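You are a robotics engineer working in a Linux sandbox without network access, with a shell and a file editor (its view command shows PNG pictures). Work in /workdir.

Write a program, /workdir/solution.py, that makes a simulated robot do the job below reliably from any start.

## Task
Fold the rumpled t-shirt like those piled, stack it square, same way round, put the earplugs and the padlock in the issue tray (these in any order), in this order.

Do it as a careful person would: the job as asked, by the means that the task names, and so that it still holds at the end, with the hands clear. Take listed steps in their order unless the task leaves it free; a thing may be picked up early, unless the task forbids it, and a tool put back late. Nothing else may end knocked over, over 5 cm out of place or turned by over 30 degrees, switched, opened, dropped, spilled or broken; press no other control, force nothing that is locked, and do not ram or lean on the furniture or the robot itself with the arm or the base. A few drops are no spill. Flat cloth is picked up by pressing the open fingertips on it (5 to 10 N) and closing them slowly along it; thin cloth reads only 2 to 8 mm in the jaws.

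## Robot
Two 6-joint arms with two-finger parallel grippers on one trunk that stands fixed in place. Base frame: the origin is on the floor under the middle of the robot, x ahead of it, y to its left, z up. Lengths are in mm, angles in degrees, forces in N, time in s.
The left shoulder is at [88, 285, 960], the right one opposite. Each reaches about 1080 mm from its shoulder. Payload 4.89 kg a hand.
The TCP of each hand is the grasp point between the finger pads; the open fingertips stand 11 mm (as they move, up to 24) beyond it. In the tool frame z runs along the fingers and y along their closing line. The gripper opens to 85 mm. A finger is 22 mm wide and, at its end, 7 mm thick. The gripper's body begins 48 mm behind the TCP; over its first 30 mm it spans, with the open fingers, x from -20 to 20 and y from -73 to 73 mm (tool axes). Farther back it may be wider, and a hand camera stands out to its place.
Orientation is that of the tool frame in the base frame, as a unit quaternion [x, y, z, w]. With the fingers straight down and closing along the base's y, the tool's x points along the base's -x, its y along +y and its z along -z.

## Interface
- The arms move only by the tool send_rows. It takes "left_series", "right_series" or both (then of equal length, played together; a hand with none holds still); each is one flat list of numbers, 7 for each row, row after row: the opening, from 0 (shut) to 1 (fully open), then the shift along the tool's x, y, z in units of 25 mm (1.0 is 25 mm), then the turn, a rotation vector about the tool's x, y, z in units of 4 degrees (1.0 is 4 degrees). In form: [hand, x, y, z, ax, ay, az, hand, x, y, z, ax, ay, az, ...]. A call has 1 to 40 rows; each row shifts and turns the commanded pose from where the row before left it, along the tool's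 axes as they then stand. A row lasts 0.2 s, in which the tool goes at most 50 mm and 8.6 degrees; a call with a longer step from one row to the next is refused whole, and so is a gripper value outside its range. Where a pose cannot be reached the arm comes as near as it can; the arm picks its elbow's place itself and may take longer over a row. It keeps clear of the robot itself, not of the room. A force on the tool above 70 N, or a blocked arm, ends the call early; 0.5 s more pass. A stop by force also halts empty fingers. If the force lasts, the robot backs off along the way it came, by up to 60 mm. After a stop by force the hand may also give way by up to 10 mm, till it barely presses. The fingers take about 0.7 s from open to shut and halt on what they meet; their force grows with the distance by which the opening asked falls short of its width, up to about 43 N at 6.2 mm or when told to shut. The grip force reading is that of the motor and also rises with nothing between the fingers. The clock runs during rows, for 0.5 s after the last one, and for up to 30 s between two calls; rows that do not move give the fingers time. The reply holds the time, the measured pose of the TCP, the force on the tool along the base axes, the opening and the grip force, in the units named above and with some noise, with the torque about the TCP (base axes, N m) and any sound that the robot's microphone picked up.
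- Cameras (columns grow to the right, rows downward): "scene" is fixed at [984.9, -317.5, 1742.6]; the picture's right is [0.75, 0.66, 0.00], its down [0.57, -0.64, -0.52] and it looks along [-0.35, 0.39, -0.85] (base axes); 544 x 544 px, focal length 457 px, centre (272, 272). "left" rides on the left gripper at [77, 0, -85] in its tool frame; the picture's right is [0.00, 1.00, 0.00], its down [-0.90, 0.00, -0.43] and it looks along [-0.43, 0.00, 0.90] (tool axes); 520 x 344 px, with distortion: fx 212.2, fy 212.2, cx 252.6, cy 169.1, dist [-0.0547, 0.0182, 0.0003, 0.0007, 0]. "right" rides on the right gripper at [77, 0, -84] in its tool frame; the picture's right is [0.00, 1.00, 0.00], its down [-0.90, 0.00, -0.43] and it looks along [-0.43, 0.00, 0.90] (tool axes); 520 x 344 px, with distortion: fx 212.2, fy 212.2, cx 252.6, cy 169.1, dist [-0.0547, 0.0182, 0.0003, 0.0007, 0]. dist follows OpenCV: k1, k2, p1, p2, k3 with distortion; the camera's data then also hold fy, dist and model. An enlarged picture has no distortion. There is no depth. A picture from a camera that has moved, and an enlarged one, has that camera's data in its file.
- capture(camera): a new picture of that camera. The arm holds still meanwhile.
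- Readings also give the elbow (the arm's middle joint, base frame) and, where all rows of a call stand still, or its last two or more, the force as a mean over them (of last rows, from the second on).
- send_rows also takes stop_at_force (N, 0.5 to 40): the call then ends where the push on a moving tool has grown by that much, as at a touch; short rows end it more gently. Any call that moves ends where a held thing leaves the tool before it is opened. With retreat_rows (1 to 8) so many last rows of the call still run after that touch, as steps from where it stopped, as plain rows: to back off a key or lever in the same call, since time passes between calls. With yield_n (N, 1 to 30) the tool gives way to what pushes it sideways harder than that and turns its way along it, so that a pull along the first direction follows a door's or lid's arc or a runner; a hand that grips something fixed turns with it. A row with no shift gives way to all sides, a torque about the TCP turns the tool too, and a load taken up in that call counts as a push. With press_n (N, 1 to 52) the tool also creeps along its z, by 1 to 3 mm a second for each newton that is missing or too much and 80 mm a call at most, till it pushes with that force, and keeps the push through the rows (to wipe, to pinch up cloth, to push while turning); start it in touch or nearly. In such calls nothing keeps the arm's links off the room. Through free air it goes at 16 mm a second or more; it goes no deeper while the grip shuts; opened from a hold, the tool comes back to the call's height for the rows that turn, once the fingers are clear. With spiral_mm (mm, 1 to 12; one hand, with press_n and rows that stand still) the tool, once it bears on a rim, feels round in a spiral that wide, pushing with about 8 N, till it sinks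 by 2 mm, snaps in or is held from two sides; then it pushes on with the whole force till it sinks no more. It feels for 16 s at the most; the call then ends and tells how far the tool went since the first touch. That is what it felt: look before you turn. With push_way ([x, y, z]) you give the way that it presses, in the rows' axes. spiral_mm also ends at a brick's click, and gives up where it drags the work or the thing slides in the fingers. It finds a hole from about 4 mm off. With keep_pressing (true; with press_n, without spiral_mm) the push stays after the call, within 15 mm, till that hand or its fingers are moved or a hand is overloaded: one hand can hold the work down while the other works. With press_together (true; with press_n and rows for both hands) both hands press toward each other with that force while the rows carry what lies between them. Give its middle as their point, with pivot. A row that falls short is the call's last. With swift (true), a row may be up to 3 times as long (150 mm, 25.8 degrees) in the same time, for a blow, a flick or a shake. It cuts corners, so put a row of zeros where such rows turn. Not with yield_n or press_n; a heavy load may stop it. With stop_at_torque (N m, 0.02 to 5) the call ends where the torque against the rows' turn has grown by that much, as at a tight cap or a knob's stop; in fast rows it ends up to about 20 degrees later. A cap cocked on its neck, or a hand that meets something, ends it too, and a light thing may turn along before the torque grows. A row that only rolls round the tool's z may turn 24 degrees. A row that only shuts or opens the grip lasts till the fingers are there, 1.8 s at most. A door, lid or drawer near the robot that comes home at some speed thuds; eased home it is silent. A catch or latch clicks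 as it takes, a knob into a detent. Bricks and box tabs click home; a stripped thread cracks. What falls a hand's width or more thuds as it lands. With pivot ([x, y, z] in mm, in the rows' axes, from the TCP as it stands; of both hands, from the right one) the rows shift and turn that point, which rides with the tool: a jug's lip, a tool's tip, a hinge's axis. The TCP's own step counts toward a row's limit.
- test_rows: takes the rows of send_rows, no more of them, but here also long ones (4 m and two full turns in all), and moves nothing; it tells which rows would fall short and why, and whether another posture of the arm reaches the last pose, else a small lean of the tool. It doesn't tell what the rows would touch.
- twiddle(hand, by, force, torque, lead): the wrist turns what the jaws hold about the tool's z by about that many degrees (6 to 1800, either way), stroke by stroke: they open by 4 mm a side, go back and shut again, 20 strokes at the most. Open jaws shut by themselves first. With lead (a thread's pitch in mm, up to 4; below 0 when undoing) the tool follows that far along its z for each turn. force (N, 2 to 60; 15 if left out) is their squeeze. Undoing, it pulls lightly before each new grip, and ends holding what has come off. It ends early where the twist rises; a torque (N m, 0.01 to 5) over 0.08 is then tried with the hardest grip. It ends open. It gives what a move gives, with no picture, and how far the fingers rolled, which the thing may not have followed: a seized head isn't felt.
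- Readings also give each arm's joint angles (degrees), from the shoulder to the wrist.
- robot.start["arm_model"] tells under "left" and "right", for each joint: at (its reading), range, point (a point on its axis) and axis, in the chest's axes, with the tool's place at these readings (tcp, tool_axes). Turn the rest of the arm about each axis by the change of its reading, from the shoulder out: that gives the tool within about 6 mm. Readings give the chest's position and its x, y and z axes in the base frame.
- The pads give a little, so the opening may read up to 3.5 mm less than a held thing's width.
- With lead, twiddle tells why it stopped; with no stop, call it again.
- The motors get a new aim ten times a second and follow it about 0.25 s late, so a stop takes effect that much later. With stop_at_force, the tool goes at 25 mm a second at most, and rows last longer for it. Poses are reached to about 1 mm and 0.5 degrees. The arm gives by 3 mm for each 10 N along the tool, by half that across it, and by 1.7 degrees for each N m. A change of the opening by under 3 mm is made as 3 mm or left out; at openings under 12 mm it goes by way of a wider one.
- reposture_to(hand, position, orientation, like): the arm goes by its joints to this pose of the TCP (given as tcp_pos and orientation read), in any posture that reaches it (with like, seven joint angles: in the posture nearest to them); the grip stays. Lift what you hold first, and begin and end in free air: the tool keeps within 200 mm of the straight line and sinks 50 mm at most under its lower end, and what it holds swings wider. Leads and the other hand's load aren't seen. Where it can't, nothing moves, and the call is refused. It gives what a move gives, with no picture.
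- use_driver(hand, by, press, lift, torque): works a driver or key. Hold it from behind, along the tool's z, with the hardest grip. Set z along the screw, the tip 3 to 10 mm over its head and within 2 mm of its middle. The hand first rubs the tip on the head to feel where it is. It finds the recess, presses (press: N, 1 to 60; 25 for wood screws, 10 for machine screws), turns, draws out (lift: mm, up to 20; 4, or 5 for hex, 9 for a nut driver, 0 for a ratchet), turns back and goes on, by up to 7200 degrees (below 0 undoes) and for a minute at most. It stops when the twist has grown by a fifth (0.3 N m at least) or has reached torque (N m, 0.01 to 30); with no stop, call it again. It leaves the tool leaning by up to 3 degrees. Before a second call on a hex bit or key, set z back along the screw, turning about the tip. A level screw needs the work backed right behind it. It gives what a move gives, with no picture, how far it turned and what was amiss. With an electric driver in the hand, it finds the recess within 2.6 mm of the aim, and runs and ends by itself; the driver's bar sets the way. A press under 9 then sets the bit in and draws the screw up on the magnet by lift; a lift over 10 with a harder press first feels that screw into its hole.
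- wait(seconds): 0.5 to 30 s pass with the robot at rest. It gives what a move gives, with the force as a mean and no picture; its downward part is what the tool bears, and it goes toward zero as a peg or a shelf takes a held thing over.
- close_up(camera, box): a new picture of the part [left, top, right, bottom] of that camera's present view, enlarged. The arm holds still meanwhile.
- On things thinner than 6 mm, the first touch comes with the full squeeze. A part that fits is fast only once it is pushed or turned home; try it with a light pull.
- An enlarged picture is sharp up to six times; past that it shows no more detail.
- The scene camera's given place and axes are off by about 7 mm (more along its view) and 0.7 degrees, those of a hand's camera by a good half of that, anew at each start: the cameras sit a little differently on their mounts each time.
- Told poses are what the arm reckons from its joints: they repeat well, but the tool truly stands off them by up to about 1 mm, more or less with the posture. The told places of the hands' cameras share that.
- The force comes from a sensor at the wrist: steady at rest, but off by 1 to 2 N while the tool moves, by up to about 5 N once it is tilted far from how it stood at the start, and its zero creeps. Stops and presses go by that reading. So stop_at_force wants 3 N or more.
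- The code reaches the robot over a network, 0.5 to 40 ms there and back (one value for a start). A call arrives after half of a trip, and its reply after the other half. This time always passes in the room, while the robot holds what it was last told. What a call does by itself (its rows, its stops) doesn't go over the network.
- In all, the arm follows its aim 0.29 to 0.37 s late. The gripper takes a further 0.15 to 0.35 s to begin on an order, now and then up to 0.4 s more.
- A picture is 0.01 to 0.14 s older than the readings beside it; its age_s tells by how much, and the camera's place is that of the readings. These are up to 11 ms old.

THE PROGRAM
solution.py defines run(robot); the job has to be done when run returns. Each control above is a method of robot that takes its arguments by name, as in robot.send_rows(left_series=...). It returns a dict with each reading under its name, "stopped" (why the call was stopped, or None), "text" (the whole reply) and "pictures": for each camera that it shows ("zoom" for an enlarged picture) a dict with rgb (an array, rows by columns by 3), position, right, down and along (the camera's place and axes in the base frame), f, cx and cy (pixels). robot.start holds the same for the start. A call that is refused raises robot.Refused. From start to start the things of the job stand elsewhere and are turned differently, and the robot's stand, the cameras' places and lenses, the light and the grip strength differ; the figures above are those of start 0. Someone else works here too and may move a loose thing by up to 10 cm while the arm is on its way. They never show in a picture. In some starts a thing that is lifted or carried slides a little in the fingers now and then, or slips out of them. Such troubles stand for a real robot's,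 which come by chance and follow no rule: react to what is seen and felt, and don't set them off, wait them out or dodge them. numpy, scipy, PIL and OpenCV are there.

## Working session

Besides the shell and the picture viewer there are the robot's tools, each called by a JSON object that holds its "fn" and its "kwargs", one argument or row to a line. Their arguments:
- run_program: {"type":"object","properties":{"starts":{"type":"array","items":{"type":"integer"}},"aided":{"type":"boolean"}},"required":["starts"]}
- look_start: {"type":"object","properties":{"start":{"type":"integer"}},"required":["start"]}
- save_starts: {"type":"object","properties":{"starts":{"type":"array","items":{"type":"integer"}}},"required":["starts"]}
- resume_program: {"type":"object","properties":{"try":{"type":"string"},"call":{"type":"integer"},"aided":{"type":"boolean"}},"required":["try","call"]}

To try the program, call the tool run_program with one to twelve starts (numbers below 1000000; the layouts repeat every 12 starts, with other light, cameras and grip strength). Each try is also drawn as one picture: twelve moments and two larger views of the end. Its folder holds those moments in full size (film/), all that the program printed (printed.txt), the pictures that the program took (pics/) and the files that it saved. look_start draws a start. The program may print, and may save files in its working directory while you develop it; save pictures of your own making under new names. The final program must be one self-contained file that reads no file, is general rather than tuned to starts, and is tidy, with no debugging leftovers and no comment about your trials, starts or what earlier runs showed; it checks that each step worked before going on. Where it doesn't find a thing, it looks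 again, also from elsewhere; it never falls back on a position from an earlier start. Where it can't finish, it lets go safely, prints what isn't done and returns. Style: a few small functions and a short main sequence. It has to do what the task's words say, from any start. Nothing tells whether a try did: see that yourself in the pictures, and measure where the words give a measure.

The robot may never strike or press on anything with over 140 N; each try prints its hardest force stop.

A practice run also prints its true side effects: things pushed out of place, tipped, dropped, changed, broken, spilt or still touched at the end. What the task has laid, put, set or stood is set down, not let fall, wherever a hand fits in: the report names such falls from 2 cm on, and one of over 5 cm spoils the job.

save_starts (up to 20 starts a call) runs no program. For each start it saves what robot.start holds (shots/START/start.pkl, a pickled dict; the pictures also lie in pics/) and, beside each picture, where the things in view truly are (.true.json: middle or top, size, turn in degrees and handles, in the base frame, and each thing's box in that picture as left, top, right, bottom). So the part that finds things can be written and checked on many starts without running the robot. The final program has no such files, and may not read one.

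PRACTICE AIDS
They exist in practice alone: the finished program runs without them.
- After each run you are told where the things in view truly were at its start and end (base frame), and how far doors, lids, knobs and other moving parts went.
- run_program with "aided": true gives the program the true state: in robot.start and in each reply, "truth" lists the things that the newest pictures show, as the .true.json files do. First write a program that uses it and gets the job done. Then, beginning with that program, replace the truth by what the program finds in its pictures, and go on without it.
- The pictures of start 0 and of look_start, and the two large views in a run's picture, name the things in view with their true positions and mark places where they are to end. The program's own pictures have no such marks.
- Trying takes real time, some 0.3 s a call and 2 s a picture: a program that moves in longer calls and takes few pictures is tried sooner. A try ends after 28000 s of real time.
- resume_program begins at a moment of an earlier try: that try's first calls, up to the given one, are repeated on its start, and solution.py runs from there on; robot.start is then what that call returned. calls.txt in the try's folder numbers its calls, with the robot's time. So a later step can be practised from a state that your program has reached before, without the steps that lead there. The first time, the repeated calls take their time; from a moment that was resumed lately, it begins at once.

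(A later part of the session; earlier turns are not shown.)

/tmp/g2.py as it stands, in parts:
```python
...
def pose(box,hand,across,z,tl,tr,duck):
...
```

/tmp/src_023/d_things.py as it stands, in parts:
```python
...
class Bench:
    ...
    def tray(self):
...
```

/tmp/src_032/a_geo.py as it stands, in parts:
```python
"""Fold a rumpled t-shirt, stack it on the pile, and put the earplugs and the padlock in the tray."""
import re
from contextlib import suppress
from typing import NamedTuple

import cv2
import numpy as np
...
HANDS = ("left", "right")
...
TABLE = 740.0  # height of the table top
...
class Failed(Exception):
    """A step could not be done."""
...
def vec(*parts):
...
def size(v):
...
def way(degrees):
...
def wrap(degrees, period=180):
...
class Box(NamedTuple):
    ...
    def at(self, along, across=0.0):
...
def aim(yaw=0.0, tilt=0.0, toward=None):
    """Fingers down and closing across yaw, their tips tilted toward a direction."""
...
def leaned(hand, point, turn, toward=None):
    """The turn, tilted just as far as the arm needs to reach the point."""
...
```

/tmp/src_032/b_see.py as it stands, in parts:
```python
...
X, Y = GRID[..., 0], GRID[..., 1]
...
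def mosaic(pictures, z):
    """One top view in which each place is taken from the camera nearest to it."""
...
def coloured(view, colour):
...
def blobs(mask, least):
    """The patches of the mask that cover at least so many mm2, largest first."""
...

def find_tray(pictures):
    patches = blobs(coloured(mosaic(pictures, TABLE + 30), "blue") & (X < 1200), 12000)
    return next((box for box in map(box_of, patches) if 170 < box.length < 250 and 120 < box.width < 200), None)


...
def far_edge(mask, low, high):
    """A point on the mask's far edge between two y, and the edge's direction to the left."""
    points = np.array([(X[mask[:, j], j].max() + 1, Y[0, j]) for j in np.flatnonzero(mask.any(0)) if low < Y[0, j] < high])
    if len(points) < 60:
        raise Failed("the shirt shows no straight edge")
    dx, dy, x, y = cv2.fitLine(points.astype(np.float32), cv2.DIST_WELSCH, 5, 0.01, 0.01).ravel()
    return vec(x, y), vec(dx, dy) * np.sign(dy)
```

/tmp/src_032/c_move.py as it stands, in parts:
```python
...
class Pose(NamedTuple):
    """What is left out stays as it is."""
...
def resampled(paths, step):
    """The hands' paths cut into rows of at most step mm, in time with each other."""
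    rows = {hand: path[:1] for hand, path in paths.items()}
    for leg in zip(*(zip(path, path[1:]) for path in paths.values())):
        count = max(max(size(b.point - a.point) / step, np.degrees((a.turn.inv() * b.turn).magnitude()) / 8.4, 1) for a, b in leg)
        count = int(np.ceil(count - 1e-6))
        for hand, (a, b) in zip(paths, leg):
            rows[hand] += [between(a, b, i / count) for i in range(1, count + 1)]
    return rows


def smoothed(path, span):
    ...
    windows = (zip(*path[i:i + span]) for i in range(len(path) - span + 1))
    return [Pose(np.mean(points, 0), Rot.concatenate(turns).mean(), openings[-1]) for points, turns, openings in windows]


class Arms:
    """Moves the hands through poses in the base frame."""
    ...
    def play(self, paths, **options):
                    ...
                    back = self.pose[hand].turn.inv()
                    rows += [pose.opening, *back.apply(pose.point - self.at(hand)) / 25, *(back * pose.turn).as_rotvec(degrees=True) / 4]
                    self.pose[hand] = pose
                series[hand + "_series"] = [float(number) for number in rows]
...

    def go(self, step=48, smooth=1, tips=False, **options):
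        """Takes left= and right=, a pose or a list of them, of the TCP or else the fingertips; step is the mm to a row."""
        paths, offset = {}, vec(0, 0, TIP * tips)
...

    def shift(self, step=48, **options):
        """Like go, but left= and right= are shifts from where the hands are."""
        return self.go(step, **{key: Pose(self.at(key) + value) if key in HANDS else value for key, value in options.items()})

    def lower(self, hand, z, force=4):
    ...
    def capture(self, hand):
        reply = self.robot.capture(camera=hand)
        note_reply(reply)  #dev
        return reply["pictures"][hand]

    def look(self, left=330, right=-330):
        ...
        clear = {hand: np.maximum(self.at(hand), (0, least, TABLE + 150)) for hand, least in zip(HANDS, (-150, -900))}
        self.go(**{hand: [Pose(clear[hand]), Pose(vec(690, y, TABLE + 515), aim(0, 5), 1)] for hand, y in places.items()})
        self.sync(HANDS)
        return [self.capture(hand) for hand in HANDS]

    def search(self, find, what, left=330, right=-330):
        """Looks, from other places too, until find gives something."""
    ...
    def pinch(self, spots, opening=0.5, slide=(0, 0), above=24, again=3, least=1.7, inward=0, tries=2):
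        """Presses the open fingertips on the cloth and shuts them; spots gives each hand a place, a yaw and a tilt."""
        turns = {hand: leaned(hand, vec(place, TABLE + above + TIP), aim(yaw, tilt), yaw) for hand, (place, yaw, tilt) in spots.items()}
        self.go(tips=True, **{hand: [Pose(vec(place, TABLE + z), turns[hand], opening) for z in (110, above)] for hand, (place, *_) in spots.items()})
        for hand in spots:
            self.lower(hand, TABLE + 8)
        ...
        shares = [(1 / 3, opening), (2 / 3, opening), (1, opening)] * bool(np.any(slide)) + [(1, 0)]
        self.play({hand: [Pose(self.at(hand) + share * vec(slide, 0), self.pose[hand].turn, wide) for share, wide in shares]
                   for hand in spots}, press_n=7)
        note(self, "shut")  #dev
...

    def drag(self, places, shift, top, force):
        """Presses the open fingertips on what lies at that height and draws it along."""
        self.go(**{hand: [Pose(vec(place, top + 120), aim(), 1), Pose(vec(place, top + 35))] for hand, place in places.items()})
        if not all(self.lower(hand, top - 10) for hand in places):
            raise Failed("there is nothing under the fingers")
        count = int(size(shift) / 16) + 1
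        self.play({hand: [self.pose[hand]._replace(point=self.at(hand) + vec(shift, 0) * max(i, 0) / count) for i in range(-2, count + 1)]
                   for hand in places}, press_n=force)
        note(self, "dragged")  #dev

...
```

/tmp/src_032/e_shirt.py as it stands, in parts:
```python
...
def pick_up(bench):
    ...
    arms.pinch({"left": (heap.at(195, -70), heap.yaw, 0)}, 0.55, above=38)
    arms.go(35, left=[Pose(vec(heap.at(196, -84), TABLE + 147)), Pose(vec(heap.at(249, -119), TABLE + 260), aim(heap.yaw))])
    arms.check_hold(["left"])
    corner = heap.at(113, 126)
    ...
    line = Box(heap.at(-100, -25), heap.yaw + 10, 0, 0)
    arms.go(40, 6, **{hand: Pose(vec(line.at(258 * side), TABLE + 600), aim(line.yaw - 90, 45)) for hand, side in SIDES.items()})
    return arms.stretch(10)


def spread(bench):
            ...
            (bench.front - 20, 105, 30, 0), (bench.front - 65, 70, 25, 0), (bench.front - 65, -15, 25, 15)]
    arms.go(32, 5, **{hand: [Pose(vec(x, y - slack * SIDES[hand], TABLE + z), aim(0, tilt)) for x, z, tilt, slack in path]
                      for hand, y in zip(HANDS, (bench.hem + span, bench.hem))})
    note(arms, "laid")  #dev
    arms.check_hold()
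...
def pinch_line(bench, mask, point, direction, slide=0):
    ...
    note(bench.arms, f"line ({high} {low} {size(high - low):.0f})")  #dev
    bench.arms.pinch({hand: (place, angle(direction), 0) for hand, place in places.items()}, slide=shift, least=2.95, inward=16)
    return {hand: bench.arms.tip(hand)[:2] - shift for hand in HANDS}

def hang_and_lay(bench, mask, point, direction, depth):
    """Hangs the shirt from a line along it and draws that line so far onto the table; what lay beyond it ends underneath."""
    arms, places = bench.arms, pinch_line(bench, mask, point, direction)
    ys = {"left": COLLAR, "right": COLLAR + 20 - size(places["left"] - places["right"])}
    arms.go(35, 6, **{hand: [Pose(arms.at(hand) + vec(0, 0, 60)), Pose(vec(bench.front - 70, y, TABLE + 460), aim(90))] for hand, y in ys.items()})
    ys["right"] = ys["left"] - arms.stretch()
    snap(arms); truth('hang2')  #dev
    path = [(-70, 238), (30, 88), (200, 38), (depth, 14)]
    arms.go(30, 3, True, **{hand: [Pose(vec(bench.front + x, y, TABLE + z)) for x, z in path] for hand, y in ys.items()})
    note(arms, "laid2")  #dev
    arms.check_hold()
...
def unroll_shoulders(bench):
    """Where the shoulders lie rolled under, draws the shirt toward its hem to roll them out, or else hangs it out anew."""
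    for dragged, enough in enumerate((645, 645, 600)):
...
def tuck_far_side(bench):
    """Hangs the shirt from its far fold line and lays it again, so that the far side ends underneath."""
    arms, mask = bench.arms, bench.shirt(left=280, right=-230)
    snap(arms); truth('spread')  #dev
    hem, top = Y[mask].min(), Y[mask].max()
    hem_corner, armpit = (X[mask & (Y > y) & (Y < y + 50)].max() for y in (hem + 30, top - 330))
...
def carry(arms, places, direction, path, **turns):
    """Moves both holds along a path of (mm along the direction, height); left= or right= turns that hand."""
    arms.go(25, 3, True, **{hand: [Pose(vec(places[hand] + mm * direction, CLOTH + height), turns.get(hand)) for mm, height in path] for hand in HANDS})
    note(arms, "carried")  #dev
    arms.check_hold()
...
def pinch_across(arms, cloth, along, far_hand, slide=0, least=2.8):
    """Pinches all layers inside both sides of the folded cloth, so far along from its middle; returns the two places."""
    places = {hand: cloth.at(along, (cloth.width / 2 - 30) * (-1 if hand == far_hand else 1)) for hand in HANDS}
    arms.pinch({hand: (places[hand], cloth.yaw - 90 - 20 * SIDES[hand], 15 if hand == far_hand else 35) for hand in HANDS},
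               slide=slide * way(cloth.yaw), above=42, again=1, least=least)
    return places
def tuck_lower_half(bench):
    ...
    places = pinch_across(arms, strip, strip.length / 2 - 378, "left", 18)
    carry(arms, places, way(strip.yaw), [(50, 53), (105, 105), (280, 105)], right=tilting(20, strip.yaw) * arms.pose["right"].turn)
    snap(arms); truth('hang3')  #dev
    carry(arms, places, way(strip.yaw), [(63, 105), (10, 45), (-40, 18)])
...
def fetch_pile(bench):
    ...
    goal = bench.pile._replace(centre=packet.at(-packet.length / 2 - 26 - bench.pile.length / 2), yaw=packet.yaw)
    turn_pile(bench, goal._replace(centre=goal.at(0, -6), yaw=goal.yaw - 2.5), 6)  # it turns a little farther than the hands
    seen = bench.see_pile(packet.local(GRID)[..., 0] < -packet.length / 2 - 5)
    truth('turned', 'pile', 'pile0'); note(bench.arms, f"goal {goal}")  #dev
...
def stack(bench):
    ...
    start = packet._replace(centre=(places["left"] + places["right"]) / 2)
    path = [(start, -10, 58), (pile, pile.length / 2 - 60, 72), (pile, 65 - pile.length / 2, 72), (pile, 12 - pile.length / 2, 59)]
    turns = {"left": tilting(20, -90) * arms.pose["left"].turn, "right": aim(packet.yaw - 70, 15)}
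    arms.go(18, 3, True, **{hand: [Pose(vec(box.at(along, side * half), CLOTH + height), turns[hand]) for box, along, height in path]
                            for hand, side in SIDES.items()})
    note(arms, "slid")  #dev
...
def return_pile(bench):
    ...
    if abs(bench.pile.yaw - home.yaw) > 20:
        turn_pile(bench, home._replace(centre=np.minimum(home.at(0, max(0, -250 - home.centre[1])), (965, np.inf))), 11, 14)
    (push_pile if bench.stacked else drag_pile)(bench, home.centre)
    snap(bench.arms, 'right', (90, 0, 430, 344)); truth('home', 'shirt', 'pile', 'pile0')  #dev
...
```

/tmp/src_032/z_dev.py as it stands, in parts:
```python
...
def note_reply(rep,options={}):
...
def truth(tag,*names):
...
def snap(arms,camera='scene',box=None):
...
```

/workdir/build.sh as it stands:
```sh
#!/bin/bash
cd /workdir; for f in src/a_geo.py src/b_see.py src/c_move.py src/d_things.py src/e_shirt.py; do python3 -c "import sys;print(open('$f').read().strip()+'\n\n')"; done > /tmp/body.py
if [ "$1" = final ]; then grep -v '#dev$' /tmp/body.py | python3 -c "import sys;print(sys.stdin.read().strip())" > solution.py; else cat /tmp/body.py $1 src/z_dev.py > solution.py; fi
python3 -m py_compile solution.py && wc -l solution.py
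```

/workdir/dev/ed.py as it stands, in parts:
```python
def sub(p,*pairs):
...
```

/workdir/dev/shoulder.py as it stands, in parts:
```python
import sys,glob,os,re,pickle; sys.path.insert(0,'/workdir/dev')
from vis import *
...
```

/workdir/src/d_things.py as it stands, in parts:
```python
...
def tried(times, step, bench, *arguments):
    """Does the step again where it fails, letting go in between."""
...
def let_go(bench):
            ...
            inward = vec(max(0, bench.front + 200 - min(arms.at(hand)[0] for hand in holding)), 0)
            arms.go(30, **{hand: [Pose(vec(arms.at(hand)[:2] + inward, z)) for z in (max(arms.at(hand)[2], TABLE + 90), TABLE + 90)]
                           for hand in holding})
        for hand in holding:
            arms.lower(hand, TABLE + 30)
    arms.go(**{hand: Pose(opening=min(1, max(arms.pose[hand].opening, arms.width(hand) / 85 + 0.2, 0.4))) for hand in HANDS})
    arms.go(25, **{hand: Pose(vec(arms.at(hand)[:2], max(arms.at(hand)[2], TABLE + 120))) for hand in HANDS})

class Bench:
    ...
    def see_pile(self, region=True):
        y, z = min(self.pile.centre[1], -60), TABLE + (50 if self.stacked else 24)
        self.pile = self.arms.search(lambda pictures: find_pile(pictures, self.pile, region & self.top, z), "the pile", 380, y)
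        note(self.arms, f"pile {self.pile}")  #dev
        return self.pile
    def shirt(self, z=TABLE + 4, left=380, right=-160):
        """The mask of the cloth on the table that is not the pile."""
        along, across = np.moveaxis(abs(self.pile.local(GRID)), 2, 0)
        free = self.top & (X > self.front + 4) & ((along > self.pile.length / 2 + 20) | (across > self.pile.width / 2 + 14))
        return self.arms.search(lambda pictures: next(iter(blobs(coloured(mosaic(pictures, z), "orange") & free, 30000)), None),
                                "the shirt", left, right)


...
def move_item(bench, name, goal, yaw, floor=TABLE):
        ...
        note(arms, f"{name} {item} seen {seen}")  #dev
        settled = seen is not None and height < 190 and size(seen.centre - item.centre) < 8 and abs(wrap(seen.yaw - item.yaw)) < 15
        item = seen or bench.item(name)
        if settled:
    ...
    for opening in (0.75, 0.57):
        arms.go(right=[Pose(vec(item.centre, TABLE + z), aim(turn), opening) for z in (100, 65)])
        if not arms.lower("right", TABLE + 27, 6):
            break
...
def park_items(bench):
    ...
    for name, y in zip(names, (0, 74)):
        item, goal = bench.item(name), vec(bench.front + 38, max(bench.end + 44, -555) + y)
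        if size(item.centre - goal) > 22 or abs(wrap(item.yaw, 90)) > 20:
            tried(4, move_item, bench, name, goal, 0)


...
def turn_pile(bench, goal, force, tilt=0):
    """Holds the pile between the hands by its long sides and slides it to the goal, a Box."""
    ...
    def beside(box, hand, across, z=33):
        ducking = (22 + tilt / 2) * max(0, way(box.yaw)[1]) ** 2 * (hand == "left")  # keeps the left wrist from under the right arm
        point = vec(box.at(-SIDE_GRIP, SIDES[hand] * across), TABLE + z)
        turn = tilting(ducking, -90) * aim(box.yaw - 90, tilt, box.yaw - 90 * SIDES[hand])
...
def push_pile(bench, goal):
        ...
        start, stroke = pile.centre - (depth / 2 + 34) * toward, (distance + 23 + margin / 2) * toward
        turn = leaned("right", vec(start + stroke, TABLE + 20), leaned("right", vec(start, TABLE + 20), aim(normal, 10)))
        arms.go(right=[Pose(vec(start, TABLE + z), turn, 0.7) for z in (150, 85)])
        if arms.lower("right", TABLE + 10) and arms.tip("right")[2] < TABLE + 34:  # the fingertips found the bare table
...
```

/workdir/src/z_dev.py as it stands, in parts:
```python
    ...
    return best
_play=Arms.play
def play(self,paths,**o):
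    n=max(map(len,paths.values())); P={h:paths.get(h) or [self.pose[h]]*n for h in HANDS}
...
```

```bash
cd /workdir && python3 - <<'E'
import sys; sys.path.insert(0,'dev')
from ed import sub
sub('d_things.py',
'''        arms.go(right=[Pose(vec(item.centre, TABLE + z), aim(turn), opening) for z in (100, 65)])
''','''        arms.go(right=Pose(vec(item.centre, TABLE + 90), aim(turn), opening))
''',
'''        item, goal = bench.item(name), vec(bench.front + 38, max(bench.end + 44, -555) + y)
        if size(item.centre - goal) > 22 or abs(wrap(item.yaw, 90)) > 20:
            tried(4, move_item, bench, name, goal, 0)
''','''        goal = vec(bench.front + 38, max(bench.end + 44, -555) + y)
        for near in (21, 45, 45, 45):
            item = bench.item(name)
            if size(item.centre - goal) <= near and abs(wrap(item.yaw, 90)) <= near:
                break
            tried(4, move_item, bench, name, goal, 0)
        else:
            raise Failed(f"the {name} did not stay out of the way")
''')
sub('c_move.py',
'''        reply = self.robot.capture(camera=hand)
        note_reply(reply)  #dev
        return reply["pictures"][hand]
''','''        return self.robot.capture(camera=hand)["pictures"][hand]
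''')
sub('z_dev.py','''_play=Arms.play
''','''def capture(self,hand):
    reply=self.robot.capture(camera=hand); note_reply(reply); return reply["pictures"][hand]
Arms.capture=capture
_play=Arms.play
''')
sub('e_shirt.py',
'''    arms, mask = bench.arms, bench.shirt(left=280, right=-230)
    snap(arms); truth('spread')  #dev
''','''    mask = bench.shirt(left=280, right=-230)
    arms = bench.arms; snap(arms); truth('spread')  #dev
''')
E
./build.sh final && cp solution.py /tmp/before_wrap.py && python3 - <<'E'
import sys; sys.path.insert(0,'/workdir/dev')
from ed import sub
sub('a_geo.py','"""Fold a rumpled t-shirt, stack it on the pile, and put the earplugs and the padlock in the tray."""',
'''"""Fold a rumpled t-shirt, stack it on the pile, and put the earplugs and the padlock in the tray.

The shirt is spread face up. Each fold is made by lifting it along the fold line, so that what lies beyond that line
ends underneath and the collar stays on top. The pile is slid up to the folded shirt, takes it, and is slid back.
Lengths are in mm and angles in degrees, in the base frame.
"""''')
sub('b_see.py',
'''    points = np.array([(X[mask[:, j], j].max() + 1, Y[0, j]) for j in np.flatnonzero(mask.any(0)) if low < Y[0, j] < high])
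''','''    points = np.array([(X[mask[:, j], j].max() + 1, Y[0, j])
                       for j in np.flatnonzero(mask.any(0)) if low < Y[0, j] < high])
''')
sub('c_move.py',
'''/ 8.4, 1) for a, b in leg)
''','''/ 8.4, 1)
                    for a, b in leg)
''',
'''Rot.concatenate(turns).mean(), openings[-1]) for points''','''Rot.concatenate(turns).mean(), openings[-1])
            for points''',
'''/ 25, *(back * pose.turn)''','''/ 25,
                             *(back * pose.turn)''',
'"""Takes left= and right=, a pose or a list of them, of the TCP or else the fingertips; step is the mm to a row."""',
'"""Takes left= and right=, a pose or a list of them, of the TCP or the fingertips; step is the mm to a row."""',
'''if key in HANDS else value for key''','''if key in HANDS else value
                                for key''',
'''aim(0, 5), 1)] for hand, y in places.items()})''','''aim(0, 5), 1)]
                   for hand, y in places.items()})''',
'''aim(yaw, tilt), yaw) for hand, (place''','''aim(yaw, tilt), yaw)
                 for hand, (place''',
'''for z in (110, above)] for hand''','''for z in (110, above)]
                              for hand''',
'''self.pose[hand].turn, wide) for share, wide in shares]
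                   for hand in spots}''','''self.pose[hand].turn, wide)
                          for share, wide in shares] for hand in spots}''',
'''Pose(vec(place, top + 35))] for hand''','''Pose(vec(place, top + 35))]
                   for hand''',
'''/ count) for i in range(-2, count + 1)]
                   for hand in places}''','''/ count)
                          for i in range(-2, count + 1)] for hand in places}''')
sub('d_things.py',
'''inward, z)) for z in (max(arms.at(hand)[2], TABLE + 90), TABLE + 90)]
                           for hand in holding})''','''inward, z))
                                  for z in (max(arms.at(hand)[2], TABLE + 90), TABLE + 90)] for hand in holding})''',
'''0.2, 0.4))) for hand in HANDS})''','''0.2, 0.4)))
               for hand in HANDS})''',
'''region & self.top, z), "the pile", 380, y)''','''region & self.top, z),
                                     "the pile", 380, y)''',
'''        free = self.top & (X > self.front + 4) & ((along > self.pile.length / 2 + 20) | (across > self.pile.width / 2 + 14))
        return self.arms.search(lambda pictures: next(iter(blobs(coloured(mosaic(pictures, z), "orange") & free, 30000)), None),
                                "the shirt", left, right)
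''','''        free = (along > self.pile.length / 2 + 20) | (across > self.pile.width / 2 + 14)
        free &= self.top & (X > self.front + 4)
        return self.arms.search(lambda pictures: find_cloth(pictures, free, z), "the shirt", left, right)
''',
'''        settled = seen is not None and height < 190 and size(seen.centre - item.centre) < 8 and abs(wrap(seen.yaw - item.yaw)) < 15
''','''        settled = (seen is not None and height < 190
                   and size(seen.centre - item.centre) < 8 and abs(wrap(seen.yaw - item.yaw)) < 15)
''',
'''        ducking = (22 + tilt / 2) * max(0, way(box.yaw)[1]) ** 2 * (hand == "left")  # keeps the left wrist from under the right arm
''','''        # ducking keeps the left wrist from under the right arm
        ducking = (22 + tilt / 2) * max(0, way(box.yaw)[1]) ** 2 * (hand == "left")
''',
'''vec(start + stroke, TABLE + 20), leaned(''','''vec(start + stroke, TABLE + 20),
                      leaned(''')
sub('b_see.py','''def find_tray(pictures):''','''def find_cloth(pictures, region, z):
    return next(iter(blobs(coloured(mosaic(pictures, z), "orange") & region, 30000)), None)


def find_tray(pictures):''')
sub('e_shirt.py',
'''TABLE + 147)), Pose(''','''TABLE + 147)),
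                      Pose(''',
'''aim(line.yaw - 90, 45)) for hand''','''aim(line.yaw - 90, 45))
                      for hand''',
'''aim(0, tilt)) for x, z, tilt, slack in path]
''','''aim(0, tilt))
                             for x, z, tilt, slack in path]
''',
'''in places.items()}, slide=shift''','''in places.items()},
                     slide=shift''',
'"""Hangs the shirt from a line along it and draws that line so far onto the table; what lay beyond it ends underneath."""',
'"""Hangs the shirt from a line along it and draws that line onto the table; what lay beyond ends underneath."""',
'''TABLE + 460), aim(90))] for hand''','''TABLE + 460), aim(90))]
                      for hand''',
'''for x, z in path] for hand, y in ys''','''for x, z in path]
                            for hand, y in ys''',
'"""Where the shoulders lie rolled under, draws the shirt toward its hem to roll them out, or else hangs it out anew."""',
'"""Where the shoulders lie rolled under, draws the shirt toward its hem to roll them out, or hangs it out anew."""',
'''turns.get(hand)) for mm, height in path]''','''turns.get(hand))
                                   for mm, height in path]''',
'"""Pinches all layers inside both sides of the folded cloth, so far along from its middle; returns the two places."""',
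'"""Pinches all layers inside both sides of the folded cloth, so far from its middle; returns the two places."""',
'''15 if hand == far_hand else 35) for hand in HANDS},
               slide=''','''15 if hand == far_hand else 35)
                for hand in HANDS}, slide=''',
'''(280, 105)], right=''','''(280, 105)],
          right=''',
'''    turn_pile(bench, goal._replace(centre=goal.at(0, -6), yaw=goal.yaw - 2.5), 6)  # it turns a little farther than the hands
''','''    turn_pile(bench, goal._replace(centre=goal.at(0, -6), yaw=goal.yaw - 2.5), 6)  # it runs on a little past the hands
''',
'''(pile, pile.length / 2 - 60, 72), (pile, 65''','''(pile, pile.length / 2 - 60, 72),
            (pile, 65''',
'''turns[hand]) for box, along, height in path]
                            for hand, side''','''turns[hand])
                                   for box, along, height in path] for hand, side''',
'''        turn_pile(bench, home._replace(centre=np.minimum(home.at(0, max(0, -250 - home.centre[1])), (965, np.inf))), 11, 14)
''','''        in_reach = np.minimum(home.at(0, max(0, -250 - home.centre[1])), (965, np.inf))
        turn_pile(bench, home._replace(centre=in_reach), 11, 14)
''')
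E
./build.sh final && awk 'length>120' solution.py; python3 - <<'E'
import ast,difflib
a=ast.unparse(ast.parse(open('/tmp/before_wrap.py').read())).split('\n'); b=ast.unparse(ast.parse(open('/workdir/solution.py').read())).split('\n')
print('\n'.join(l[:200] for l in difflib.unified_diff(a,b,n=0,lineterm='') if not l.startswith('@@')))
E
```

```text
839 solution.py
872 solution.py
--- 
+++ 
-"""Fold a rumpled t-shirt, stack it on the pile, and put the earplugs and the padlock in the tray."""
+"""Fold a rumpled t-shirt, stack it on the pile, and put the earplugs and the padlock in the tray.
+
+The shirt is spread face up. Each fold is made by lifting it along the fold line, so that what lies beyond that line
+ends underneath and the collar stays on top. The pile is slid up to the folded shirt, takes it, and is slid back.
+Lengths are in mm and angles in degrees, in the base frame.
+"""
+
+def find_cloth(pictures, region, z):
+    return next(iter(blobs(coloured(mosaic(pictures, z), 'orange') & region, 30000)), None)
-        """Takes left= and right=, a pose or a list of them, of the TCP or else the fingertips; step is the mm to a row."""
+        """Takes left= and right=, a pose or a list of them, of the TCP or the fingertips; step is the mm to a row."""
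-        free = self.top & (X > self.front + 4) & ((along > self.pile.length / 2 + 20) | (across > self.pile.width / 2 + 14))
-        return self.arms.search(lambda pictures: next(iter(blobs(coloured(mosaic(pictures, z), 'orange') & free, 30000)), None), 'the shirt', left, right)
+        free = (along > self.pile.length / 2 + 20) | (across > self.pile.width / 2 + 14)
+        free &= self.top & (X > self.front + 4)
+        return self.arms.search(lambda pictures: find_cloth(pictures, free, z), 'the shirt', left, right)
-    """Hangs the shirt from a line along it and draws that line so far onto the table; what lay beyond it ends underneath."""
+    """Hangs the shirt from a line along it and draws that line onto the table; what lay beyond ends underneath."""
-    """Where the shoulders lie rolled under, draws the shirt toward its hem to roll them out, or else hangs it out anew."""
+    """Where the shoulders lie rolled under, draws the shirt toward its hem to roll them out, or hangs it out anew."""
-    """Pinches all layers inside both sides of the folded cloth, so far along from its middle; returns the two places."""
+    """Pinches all layers inside both sides of the folded cloth, so far from its middle; returns the two places."""
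-        turn_pile(bench, home._replace(centre=np.minimum(home.at(0, max(0, -250 - home.centre[1])), (965, np.inf))), 11, 14)
+        in_reach = np.minimum(home.at(0, max(0, -250 - home.centre[1])), (965, np.inf))
+        turn_pile(bench, home._replace(centre=in_reach), 11, 14)
```

```bash
cd /workdir && ./build.sh && python3 /tmp/d.py 2>&1 | tail -15 | cut -c1-200; ./build.sh final && cp -r src /tmp/src_033 && cp solution.py /tmp/solution_033.py && grep -n "note(\|truth\|snap(\|#dev" solution.py
```

```text
984 solution.py
#165 t=239.2 w=6 pile (centre=([ 977., -359.]), yaw=7.8, length=341.2, width=277.9)
    back own [[758, 264, 743], [861, 79, 755], [821, 199, 741], [827, 369, 741]] neck [894, 227, 742] open 0.26 top 804.0
#170 t=249.9 w=7 pile (centre=([ 977., -359.]), yaw=7.8, length=341.2, width=277.9)
    back own [[758, 264, 743], [861, 79, 755], [821, 199, 741], [827, 369, 741]] neck [894, 227, 742] open 0.26 top 804.0
#175 t=260.6 w=7 pile (centre=([ 977., -359.]), yaw=7.8, length=341.2, width=277.9)
    back own [[758, 264, 743], [861, 79, 755], [821, 199, 741], [827, 369, 741]] neck [894, 227, 742] open 0.26 top 804.0
#180 t=271.3 w=7 pile (centre=([ 977., -359.]), yaw=7.8, length=341.2, width=277.9)
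    back own [[758, 264, 743], [861, 79, 755], [821, 199, 741], [827, 369, 741]] neck [894, 227, 742] open 0.26 top 804.0
#185 t=282.0 w=7 pile (centre=([ 977., -359.]), yaw=7.8, length=341.2, width=277.9)
    back own [[758, 264, 743], [861, 79, 755], [821, 199, 741], [827, 369, 741]] neck [894, 227, 742] open 0.26 top 804.0
#190 t=292.7 w=8 pile (centre=([ 977., -359.]), yaw=7.8, length=341.2, width=277.9)
    back own [[758, 264, 743], [861, 79, 755], [821, 199, 741], [827, 369, 741]] neck [894, 227, 742] open 0.26 top 804.0
#195 t=303.4 w=8 pile (centre=([ 977., -359.]), yaw=7.8, length=341.2, width=277.9)
    back own [[758, 264, 743], [861, 79, 755], [821, 199, 741], [827, 369, 741]] neck [894, 227, 742] open 0.26 top 804.0

872 solution.py
```

{"fn": "run_program", "kwargs": {
  "starts": [156,157,158,159,160,161,162,163,164,165,166,167],
  "aided": false
}}

```text
start 156: the program ran to its end; ended at 539 s after 299 calls; force stops 0; side effects: none; picture: runs/033_start156/film.png
truly, at the start (base frame, mm): rumpled orange t-shirt middle [859.0, 139.0, 759.0], its own corners (two of the hem, then the upper outer ends) [[758.0, 264.0, 743.0], [861.0, 79.0, 755.0], [821.0, 199.0, 741.0], [827.0, 369.0, 741.0]], the middle of its top edge [894.0, 227.0, 742.0], 26% lying open; earplugs middle [666.0, -253.0, 751.0], turned -71.0 degrees; issue tray top [812.0, 546.0, 744.0], turned -70.0 degrees; padlock middle [685.0, -85.0, 750.0], turned 17.0 degrees; issue tray middle [812.0, 546.0, 757.0], turned -70.0 degrees
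truly, at the end (base frame, mm): rumpled orange t-shirt middle [927.0, -355.0, 789.0], its own corners (two of the hem, then the upper outer ends) [[1012.0, -291.0, 786.0], [1056.0, -361.0, 786.0], [997.0, -276.0, 790.0], [1025.0, -386.0, 792.0]], the middle of its top edge [1116.0, -316.0, 772.0], 30% lying open; earplugs middle [849.0, 558.0, 755.0], turned -69.0 degrees; issue tray top [809.0, 545.0, 744.0], turned -70.0 degrees; padlock middle [761.0, 544.0, 754.0], turned 20.0 degrees

start 157: the program ran to its end; ended at 534 s after 295 calls; force stops 0; side effects: none; picture: runs/033_start157/film.png
truly, at the start (base frame, mm): rumpled orange t-shirt middle [867.0, 0.0, 759.0], its own corners (two of the hem, then the upper outer ends) [[783.0, 136.0, 743.0], [863.0, -60.0, 755.0], [837.0, 64.0, 741.0], [865.0, 232.0, 741.0]], the middle of its top edge [913.0, 83.0, 742.0], 25% lying open; earplugs middle [752.0, -313.0, 751.0], turned -88.0 degrees; issue tray top [941.0, 336.0, 744.0], turned -92.0 degrees; padlock middle [712.0, -486.0, 750.0], turned -170.0 degrees
truly, at the end (base frame, mm): rumpled orange t-shirt middle [955.0, -531.0, 790.0], its own corners (two of the hem, then the upper outer ends) [[1058.0, -457.0, 788.0], [1073.0, -539.0, 786.0], [1014.0, -439.0, 788.0], [1040.0, -562.0, 793.0]], the middle of its top edge [1144.0, -520.0, 781.0], 30% lying open; earplugs middle [989.0, 340.0, 755.0], turned -91.0 degrees; issue tray top [940.0, 336.0, 744.0], turned -92.0 degrees; padlock middle [898.0, 325.0, 754.0], turned 178.0 degrees

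start 158: the program ran to its end; ended at 532 s after 310 calls; force stops 0; side effects: none; picture: runs/033_start158/film.png
truly, at the start (base frame, mm): rumpled orange t-shirt middle [821.0, 0.0, 759.0], its own corners (two of the hem, then the upper outer ends) [[756.0, 146.0, 743.0], [808.0, -59.0, 755.0], [800.0, 68.0, 741.0], [850.0, 230.0, 741.0]], the middle of its top edge [877.0, 75.0, 742.0], 26% lying open; earplugs middle [664.0, -359.0, 751.0], turned -95.0 degrees; issue tray top [810.0, 367.0, 744.0], turned -57.0 degrees; padlock middle [679.0, -541.0, 750.0], turned -178.0 degrees
truly, at the end (base frame, mm): rumpled orange t-shirt middle [912.0, -490.0, 790.0], its own corners (two of the hem, then the upper outer ends) [[1040.0, -458.0, 788.0], [1028.0, -525.0, 785.0], [997.0, -430.0, 788.0], [981.0, -541.0, 792.0]], the middle of its top edge [1096.0, -508.0, 781.0], 29% lying open; earplugs middle [837.0, 405.0, 755.0], turned -56.0 degrees; issue tray top [810.0, 376.0, 744.0], turned -56.0 degrees; padlock middle [769.0, 339.0, 754.0], turned -145.0 degrees
Trying again: the right hand holds nothing

start 159: the program ran to its end; ended at 520 s after 295 calls; force stops 0; side effects: none; picture: runs/033_start159/film.png
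truly, at the start (base frame, mm): rumpled orange t-shirt middle [771.0, 103.0, 759.0], its own corners (two of the hem, then the upper outer ends) [[691.0, 241.0, 743.0], [764.0, 43.0, 755.0], [743.0, 168.0, 741.0], [776.0, 335.0, 741.0]], the middle of its top edge [819.0, 184.0, 742.0], 26% lying open; earplugs middle [630.0, -181.0, 751.0], turned -77.0 degrees; issue tray top [852.0, 445.0, 744.0], turned -107.0 degrees; padlock middle [636.0, -393.0, 750.0], turned -179.0 degrees
truly, at the end (base frame, mm): rumpled orange t-shirt middle [899.0, -399.0, 790.0], its own corners (two of the hem, then the upper outer ends) [[1006.0, -331.0, 785.0], [1015.0, -443.0, 785.0], [972.0, -314.0, 796.0], [979.0, -446.0, 798.0]], the middle of its top edge [1095.0, -400.0, 781.0], 30% lying open; earplugs middle [898.0, 430.0, 755.0], turned -107.0 degrees; issue tray top [850.0, 447.0, 744.0], turned -107.0 degrees; padlock middle [811.0, 445.0, 754.0], turned 162.0 degrees

start 160: the program ran to its end; ended at 514 s after 294 calls; force stops 0; side effects: none; picture: runs/033_start160/film.png
truly, at the start (base frame, mm): rumpled orange t-shirt middle [777.0, -17.0, 759.0], its own corners (two of the hem, then the upper outer ends) [[667.0, 100.0, 743.0], [784.0, -77.0, 755.0], [735.0, 40.0, 741.0], [729.0, 210.0, 741.0]], the middle of its top edge [805.0, 73.0, 742.0], 26% lying open; earplugs middle [643.0, -306.0, 751.0], turned -99.0 degrees; issue tray top [751.0, 359.0, 744.0], turned -60.0 degrees; padlock middle [640.0, -533.0, 750.0], turned -169.0 degrees; issue tray middle [751.0, 359.0, 757.0], turned -60.0 degrees; folded orange t-shirt middle [897.0, -508.0, 769.0], turned -79.0 degrees; folded orange t-shirt middle [913.0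, -506.0, 749.0], turned -81.0 degrees
truly, at the end (base frame, mm): rumpled orange t-shirt middle [881.0, -524.0, 789.0], its own corners (two of the hem, then the upper outer ends) [[982.0, -460.0, 786.0], [1000.0, -553.0, 787.0], [942.0, -439.0, 789.0], [974.0, -536.0, 788.0]], the middle of its top edge [1071.0, -461.0, 779.0], 31% lying open; earplugs middle [794.0, 380.0, 755.0], turned -61.0 degrees; issue tray top [752.0, 355.0, 744.0], turned -60.0 degrees; padlock middle [721.0, 319.0, 754.0], turned -151.0 degrees

start 161: the program ran to its end; ended at 522 s after 300 calls; force stops 0; side effects: none; picture: runs/033_start161/film.png
truly, at the start (base frame, mm): rumpled orange t-shirt middle [726.0, 194.0, 759.0], its own corners (two of the hem, then the upper outer ends) [[620.0, 313.0, 743.0], [732.0, 133.0, 755.0], [686.0, 252.0, 741.0], [685.0, 422.0, 741.0]], the middle of its top edge [757.0, 283.0, 742.0], 26% lying open; earplugs middle [621.0, -187.0, 751.0], turned -90.0 degrees; issue tray top [769.0, 557.0, 744.0], turned -72.0 degrees; padlock middle [619.0, -295.0, 750.0], turned -178.0 degrees; issue tray middle [769.0, 557.0, 757.0], turned -72.0 degrees; folded orange t-shirt middle [860.0, -294.0, 769.0], turned -92.0 degrees
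truly, at the end (base frame, mm): rumpled orange t-shirt middle [850.0, -283.0, 790.0], its own corners (two of the hem, then the upper outer ends) [[968.0, -236.0, 788.0], [980.0, -321.0, 789.0], [942.0, -238.0, 789.0], [915.0, -334.0, 792.0]], the middle of its top edge [1025.0, -298.0, 781.0], 28% lying open; earplugs middle [798.0, 588.0, 755.0], turned -73.0 degrees; issue tray top [767.0, 564.0, 744.0], turned -72.0 degrees; padlock middle [724.0, 541.0, 754.0], turned -162.0 degrees
Trying again: the right hand holds nothing

start 162: the program ran to its end; ended at 488 s after 282 calls; force stops 0; side effects: none; picture: runs/033_start162/film.png
truly, at the start (base frame, mm): rumpled orange t-shirt middle [846.0, 115.0, 759.0], its own corners (two of the hem, then the upper outer ends) [[754.0, 246.0, 743.0], [844.0, 54.0, 755.0], [812.0, 177.0, 741.0], [830.0, 346.0, 741.0]], the middle of its top edge [886.0, 200.0, 742.0], 26% lying open; earplugs middle [697.0, -318.0, 751.0], turned -79.0 degrees; issue tray top [881.0, 445.0, 744.0], turned -83.0 degrees; padlock middle [707.0, -433.0, 750.0], turned 176.0 degrees; issue tray middle [881.0, 445.0, 757.0], turned -83.0 degrees
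truly, at the end (base frame, mm): rumpled orange t-shirt middle [958.0, -399.0, 790.0], its own corners (two of the hem, then the upper outer ends) [[1063.0, -376.0, 788.0], [1081.0, -458.0, 785.0], [1039.0, -326.0, 789.0], [1042.0, -454.0, 797.0]], the middle of its top edge [1149.0, -433.0, 779.0], 30% lying open; earplugs middle [928.0, 447.0, 755.0], turned -84.0 degrees; issue tray top [879.0, 444.0, 744.0], turned -84.0 degrees; padlock middle [841.0, 423.0, 754.0], turned -175.0 degrees

start 163: the program ran to its end; ended at 529 s after 292 calls; force stops 0; side effects: none; picture: runs/033_start163/film.png
truly, at the start (base frame, mm): rumpled orange t-shirt middle [792.0, 136.0, 759.0], its own corners (two of the hem, then the upper outer ends) [[678.0, 249.0, 743.0], [802.0, 76.0, 755.0], [748.0, 191.0, 741.0], [736.0, 361.0, 741.0]], the middle of its top edge [817.0, 227.0, 742.0], 25% lying open; earplugs middle [675.0, -257.0, 751.0], turned 127.0 degrees; issue tray top [770.0, 555.0, 744.0], turned -90.0 degrees; padlock middle [686.0, -355.0, 750.0], turned -174.0 degrees
truly, at the end (base frame, mm): rumpled orange t-shirt middle [901.0, -368.0, 790.0], its own corners (two of the hem, then the upper outer ends) [[1006.0, -310.0, 786.0], [1021.0, -411.0, 787.0], [983.0, -302.0, 789.0], [979.0, -403.0, 789.0]], the middle of its top edge [1093.0, -354.0, 781.0], 30% lying open; earplugs middle [815.0, 557.0, 755.0], turned 92.0 degrees; issue tray top [772.0, 558.0, 744.0], turned -90.0 degrees; padlock middle [722.0, 536.0, 754.0], turned -180.0 degrees

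start 164: the program ran to its end; ended at 569 s after 312 calls; force stops 0; side effects: none; picture: runs/033_start164/film.png
truly, at the start (base frame, mm): rumpled orange t-shirt middle [728.0, 80.0, 759.0], its own corners (two of the hem, then the upper outer ends) [[628.0, 205.0, 743.0], [730.0, 20.0, 755.0], [690.0, 140.0, 741.0], [698.0, 311.0, 741.0]], the middle of its top edge [763.0, 168.0, 742.0], 25% lying open; earplugs middle [663.0, -265.0, 751.0], turned -82.0 degrees; issue tray top [820.0, 431.0, 744.0], turned -93.0 degrees; padlock middle [632.0, -387.0, 750.0], turned -178.0 degrees; folded orange t-shirt middle [897.0, -380.0, 769.0], turned -91.0 degrees; folded orange t-shirt middle [914.0, -390.0, 749.0], turned -94.0 degrees; issue tray middle [820.0, 431.0, 757.0], turned -93.0 degrees
truly, at the end (base frame, mm): rumpled orange t-shirt middle [875.0, -402.0, 789.0], its own corners (two of the hem, then the upper outer ends) [[989.0, -325.0, 788.0], [969.0, -453.0, 788.0], [969.0, -336.0, 787.0], [941.0, -451.0, 791.0]], the middle of its top edge [1073.0, -404.0, 781.0], 31% lying open; earplugs middle [865.0, 436.0, 755.0], turned -93.0 degrees; issue tray top [819.0, 432.0, 744.0], turned -93.0 degrees; padlock middle [777.0, 424.0, 754.0], turned 177.0 degrees
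Trying again: the right hand holds nothing

start 165: the program ran to its end; ended at 610 s after 334 calls; force stops 0; side effects: none; picture: runs/033_start165/film.png
truly, at the start (base frame, mm): rumpled orange t-shirt middle [886.0, 98.0, 759.0], its own corners (two of the hem, then the upper outer ends) [[816.0, 242.0, 743.0], [876.0, 39.0, 755.0], [863.0, 165.0, 741.0], [908.0, 330.0, 741.0]], the middle of its top edge [940.0, 176.0, 742.0], 25% lying open; earplugs middle [723.0, -282.0, 751.0], turned -74.0 degrees; issue tray top [895.0, 442.0, 744.0], turned -113.0 degrees; padlock middle [725.0, -446.0, 750.0], turned -173.0 degrees; folded orange t-shirt middle [976.0, -377.0, 769.0], turned -82.0 degrees; folded orange t-shirt middle [993.0, -374.0, 749.0], turned -85.0 degrees
truly, at the end (base frame, mm): rumpled orange t-shirt middle [969.0, -384.0, 790.0], its own corners (two of the hem, then the upper outer ends) [[1047.0, -298.0, 788.0], [1104.0, -387.0, 784.0], [1016.0, -277.0, 792.0], [1072.0, -380.0, 789.0]], the middle of its top edge [1165.0, -376.0, 781.0], 30% lying open; earplugs middle [931.0, 413.0, 755.0], turned -113.0 degrees; issue tray top [894.0, 434.0, 744.0], turned -113.0 degrees; padlock middle [842.0, 436.0, 754.0], turned 156.0 degrees
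Trying again: the shoulders stay rolled under

start 166: the program ran to its end; ended at 596 s after 340 calls; force stops 0; side effects: none; picture: runs/033_start166/film.png
truly, at the start (base frame, mm): rumpled orange t-shirt middle [855.0, 205.0, 759.0], its own corners (two of the hem, then the upper outer ends) [[749.0, 325.0, 743.0], [860.0, 144.0, 755.0], [815.0, 263.0, 741.0], [814.0, 433.0, 741.0]], the middle of its top edge [887.0, 294.0, 742.0], 26% lying open; earplugs middle [745.0, -109.0, 751.0], turned -113.0 degrees; issue tray top [832.0, 600.0, 744.0], turned -64.0 degrees; padlock middle [762.0, -294.0, 750.0], turned 169.0 degrees
truly, at the end (base frame, mm): rumpled orange t-shirt middle [1057.0, -272.0, 790.0], its own corners (two of the hem, then the upper outer ends) [[1160.0, -225.0, 789.0], [1154.0, -296.0, 783.0], [1147.0, -210.0, 790.0], [1147.0, -290.0, 796.0]], the middle of its top edge [1249.0, -241.0, 781.0], 30% lying open; earplugs middle [870.0, 619.0, 755.0], turned -64.0 degrees; issue tray top [832.0, 597.0, 744.0], turned -65.0 degrees; padlock middle [800.0, 567.0, 754.0], turned -155.0 degrees
Trying again: the right hand holds nothing
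Trying again: stopped in row 9 (right hand): the held thing left the tool; the commanded pose is now the measured one

start 167: the program ran to its end; ended at 517 s after 294 calls; force stops 0; side effects: none; picture: runs/033_start167/film.png
truly, at the start (base frame, mm): rumpled orange t-shirt middle [774.0, -9.0, 759.0], its own corners (two of the hem, then the upper outer ends) [[655.0, 98.0, 743.0], [787.0, -68.0, 755.0], [727.0, 44.0, 741.0], [706.0, 213.0, 741.0]], the middle of its top edge [795.0, 84.0, 742.0], 26% lying open; earplugs middle [649.0, -249.0, 751.0], turned 115.0 degrees; issue tray top [721.0, 385.0, 744.0], turned -57.0 degrees; padlock middle [628.0, -511.0, 750.0], turned 164.0 degrees; issue tray middle [721.0, 385.0, 757.0], turned -57.0 degrees; folded orange t-shirt middle [916.0, -507.0, 769.0], turned -77.0 degrees
truly, at the end (base frame, mm): rumpled orange t-shirt middle [897.0, -512.0, 789.0], its own corners (two of the hem, then the upper outer ends) [[991.0, -423.0, 785.0], [1033.0, -528.0, 788.0], [948.0, -412.0, 789.0], [978.0, -530.0, 789.0]], the middle of its top edge [1073.0, -428.0, 781.0], 31% lying open; earplugs middle [762.0, 407.0, 755.0], turned 124.0 degrees; issue tray top [718.0, 377.0, 744.0], turned -57.0 degrees; padlock middle [694.0, 346.0, 754.0], turned -146.0 degrees
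```

```bash
cd /workdir && ls runs/033_start156 runs/033_start156/film; ls runs/033_start156/pics | tail -12; cat dev/vis.py; cat dev/fin.py; cmp solution.py /tmp/solution_033.py && echo same
```

```text
runs/033_start156:
calls.txt
film
film.png
pics
printed.txt
solution.py

runs/033_start156/film:
00_0s.png
01_22s.png
02_45s.png
03_75s.png
04_99s.png
05_135s.png
06_172s.png
07_216s.png
08_270s.png
09_356s.png
10_441s.png
11_539s.png
331_left.json
331_left.png
332_right.json
332_right.png
340_left.json
340_left.png
341_right.json
341_right.png
343_left.json
343_left.png
344_right.json
344_right.png
import numpy as np, cv2, json, pickle
from PIL import Image
def load(path):
    p=json.load(open(path.replace('.png','.json')))
    p['rgb']=np.array(Image.open(path).convert('RGB'))
    return p
def project(p,P):
    P=np.asarray(P,float)-np.asarray(p['position'])
    z=P@np.asarray(p['along']); z=np.where(z>1,z,np.nan)
    x=P@np.asarray(p['right'])/z; y=P@np.asarray(p['down'])/z
    if p.get('dist') is not None:
        k1,k2,p1,p2,k3=p['dist']; r2=x*x+y*y
        r2=np.where(r2<3.5,r2,np.nan)
        k=1+k1*r2+k2*r2*r2+k3*r2**3
        x,y=x*k+2*p1*x*y+p2*(r2+2*x*x), y*k+p1*(r2+2*y*y)+2*p2*x*y
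    return np.stack([p['cx']+p['f']*x,p['cy']+p.get('fy',p['f'])*y],-1)
def ortho(p,z=740,x0=300,x1=1600,y0=-1000,y1=1000,s=2.0):
    # picture: up = +x, left = +y
    xs=np.arange(x1,x0,-s); ys=np.arange(y1,y0,-s)
    X,Y=np.meshgrid(xs,ys,indexing='ij')
    uv=np.nan_to_num(project(p,np.stack([X,Y,np.full_like(X,z)],-1)),nan=-9).astype(np.float32)
    return cv2.remap(p['rgb'],uv[...,0]-.5,uv[...,1]-.5,cv2.INTER_CUBIC)
def grid(im,x0=300,x1=1600,y0=-1000,y1=1000,s=2.0,step=100):
    im=np.ascontiguousarray(im)
    for x in range(int(np.ceil(x0/step))*step,int(x1),step):
        r=int((x1-x)/s); 
        cv2.putText(im,str(x),(0,r+4),0,.35,(255,255,0),1)
        for y in range(int(np.ceil(y0/step))*step,int(y1),step):
            cv2.drawMarker(im,(int((y1-y)/s),r),(255,255,255),cv2.MARKER_CROSS,5,1)
    for y in range(int(np.ceil(y0/step))*step,int(y1),step):
        cv2.putText(im,str(y),(int((y1-y)/s)-12,10),0,.35,(255,255,0),1)
    return im
def sheet(ims,cols,path,scale=1):
    h=max(i.shape[0] for i in ims); w=max(i.shape[1] for i in ims)
    rows=(len(ims)+cols-1)//cols
    M=np.zeros((rows*h,cols*w,3),np.uint8)
    for k,i in enumerate(ims): M[(k//cols)*h:(k//cols)*h+i.shape[0],(k%cols)*w:(k%cols)*w+i.shape[1]]=i
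    if scale!=1: M=cv2.resize(M,None,fx=scale,fy=scale,interpolation=cv2.INTER_AREA)
    Image.fromarray(M).save(path)
import sys,glob,os,re; sys.path.insert(0,'/workdir/dev')
from vis import *
# usage: fin.py run stage(stacked|home) cols [starts] [scale]: zoom laid onto the pile's top in the pile's frame, with the top slab's true outline
run,stage,cols=sys.argv[1],sys.argv[2],int(sys.argv[3]); only=[int(i) for i in sys.argv[4].split(',')] if len(sys.argv)>4 and sys.argv[4]!='-' else None
s=float(sys.argv[5]) if len(sys.argv)>5 else .9
nums=lambda t:[float(v) for v in re.findall(r'-?\d+\.?\d*',t)]
ims=[]
for d in sorted(glob.glob(f'/workdir/runs/{run}_*'),key=lambda p:int(re.findall(r'\d+',p)[-1])):
    if only and int(re.findall(r'\d+',d)[-1]) not in only: continue
    L=open(d+'/log.txt').read().split('\n'); g=lambda k:next((nums(l.split(k,1)[1]) for l in L if k in l),None)
    P,P0,S=g(stage+' pile ['),g(stage+' pile0 ['),g(stage+' own')
    zs=sorted(glob.glob(d+'/pics/*zoom.png'),key=lambda f:int(os.path.basename(f).split('_')[0]))
    if not P or len(zs)<2: continue
    p=load(zs[1 if stage=='stacked' else 2]); c=np.array(P[:2]); a=np.radians(P[3]+90); u=np.array([np.cos(a),np.sin(a)]); v=np.array([u[1],-u[0]])
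    A,B=np.meshgrid(np.arange(240,-240,-s),np.arange(-200,200,s),indexing='ij')
    W=c+A[...,None]*u+B[...,None]*v
    uv=np.nan_to_num(project(p,np.dstack([W,np.full_like(A,786)])),nan=-9).astype(np.float32)
    im=np.ascontiguousarray(cv2.remap(p['rgb'],uv[...,0]-.5,uv[...,1]-.5,cv2.INTER_CUBIC))
    px=lambda al,ac:(int((ac+200)/s),int((240-al)/s))
    cv2.rectangle(im,px(186,-143),px(-186,143),(255,255,255),1)
    loc=lambda q:((np.array(q[:2])-c)@u,(np.array(q[:2])-c)@v)
    pts=[loc(S[i:i+2]) for i in (0,3,6,9,12)]; cs=[loc(S[i:i+2]) for i in (17,20,23,26)]
    for q in pts: cv2.circle(im,px(*q),3,(0,255,0),1)
    for q in cs: cv2.circle(im,px(*q),3,(0,255,255),-1)
    cv2.putText(im,f'{os.path.basename(d)[9:]} top {S[16]:.0f}',(10,20),0,.6,(255,255,255),2); ims.append(im)
    print(os.path.basename(d)[9:],'top',S[16],'open',S[15],'neck',np.round(pts[4]),'corners',np.round(cs).astype(int).tolist(),'hem',np.round(pts[:2]).astype(int).tolist(),'low slab',np.round(loc(P0)),P0[3]-P[3])
sheet(ims,cols,'/workdir/pics/t.png',1)
same
```

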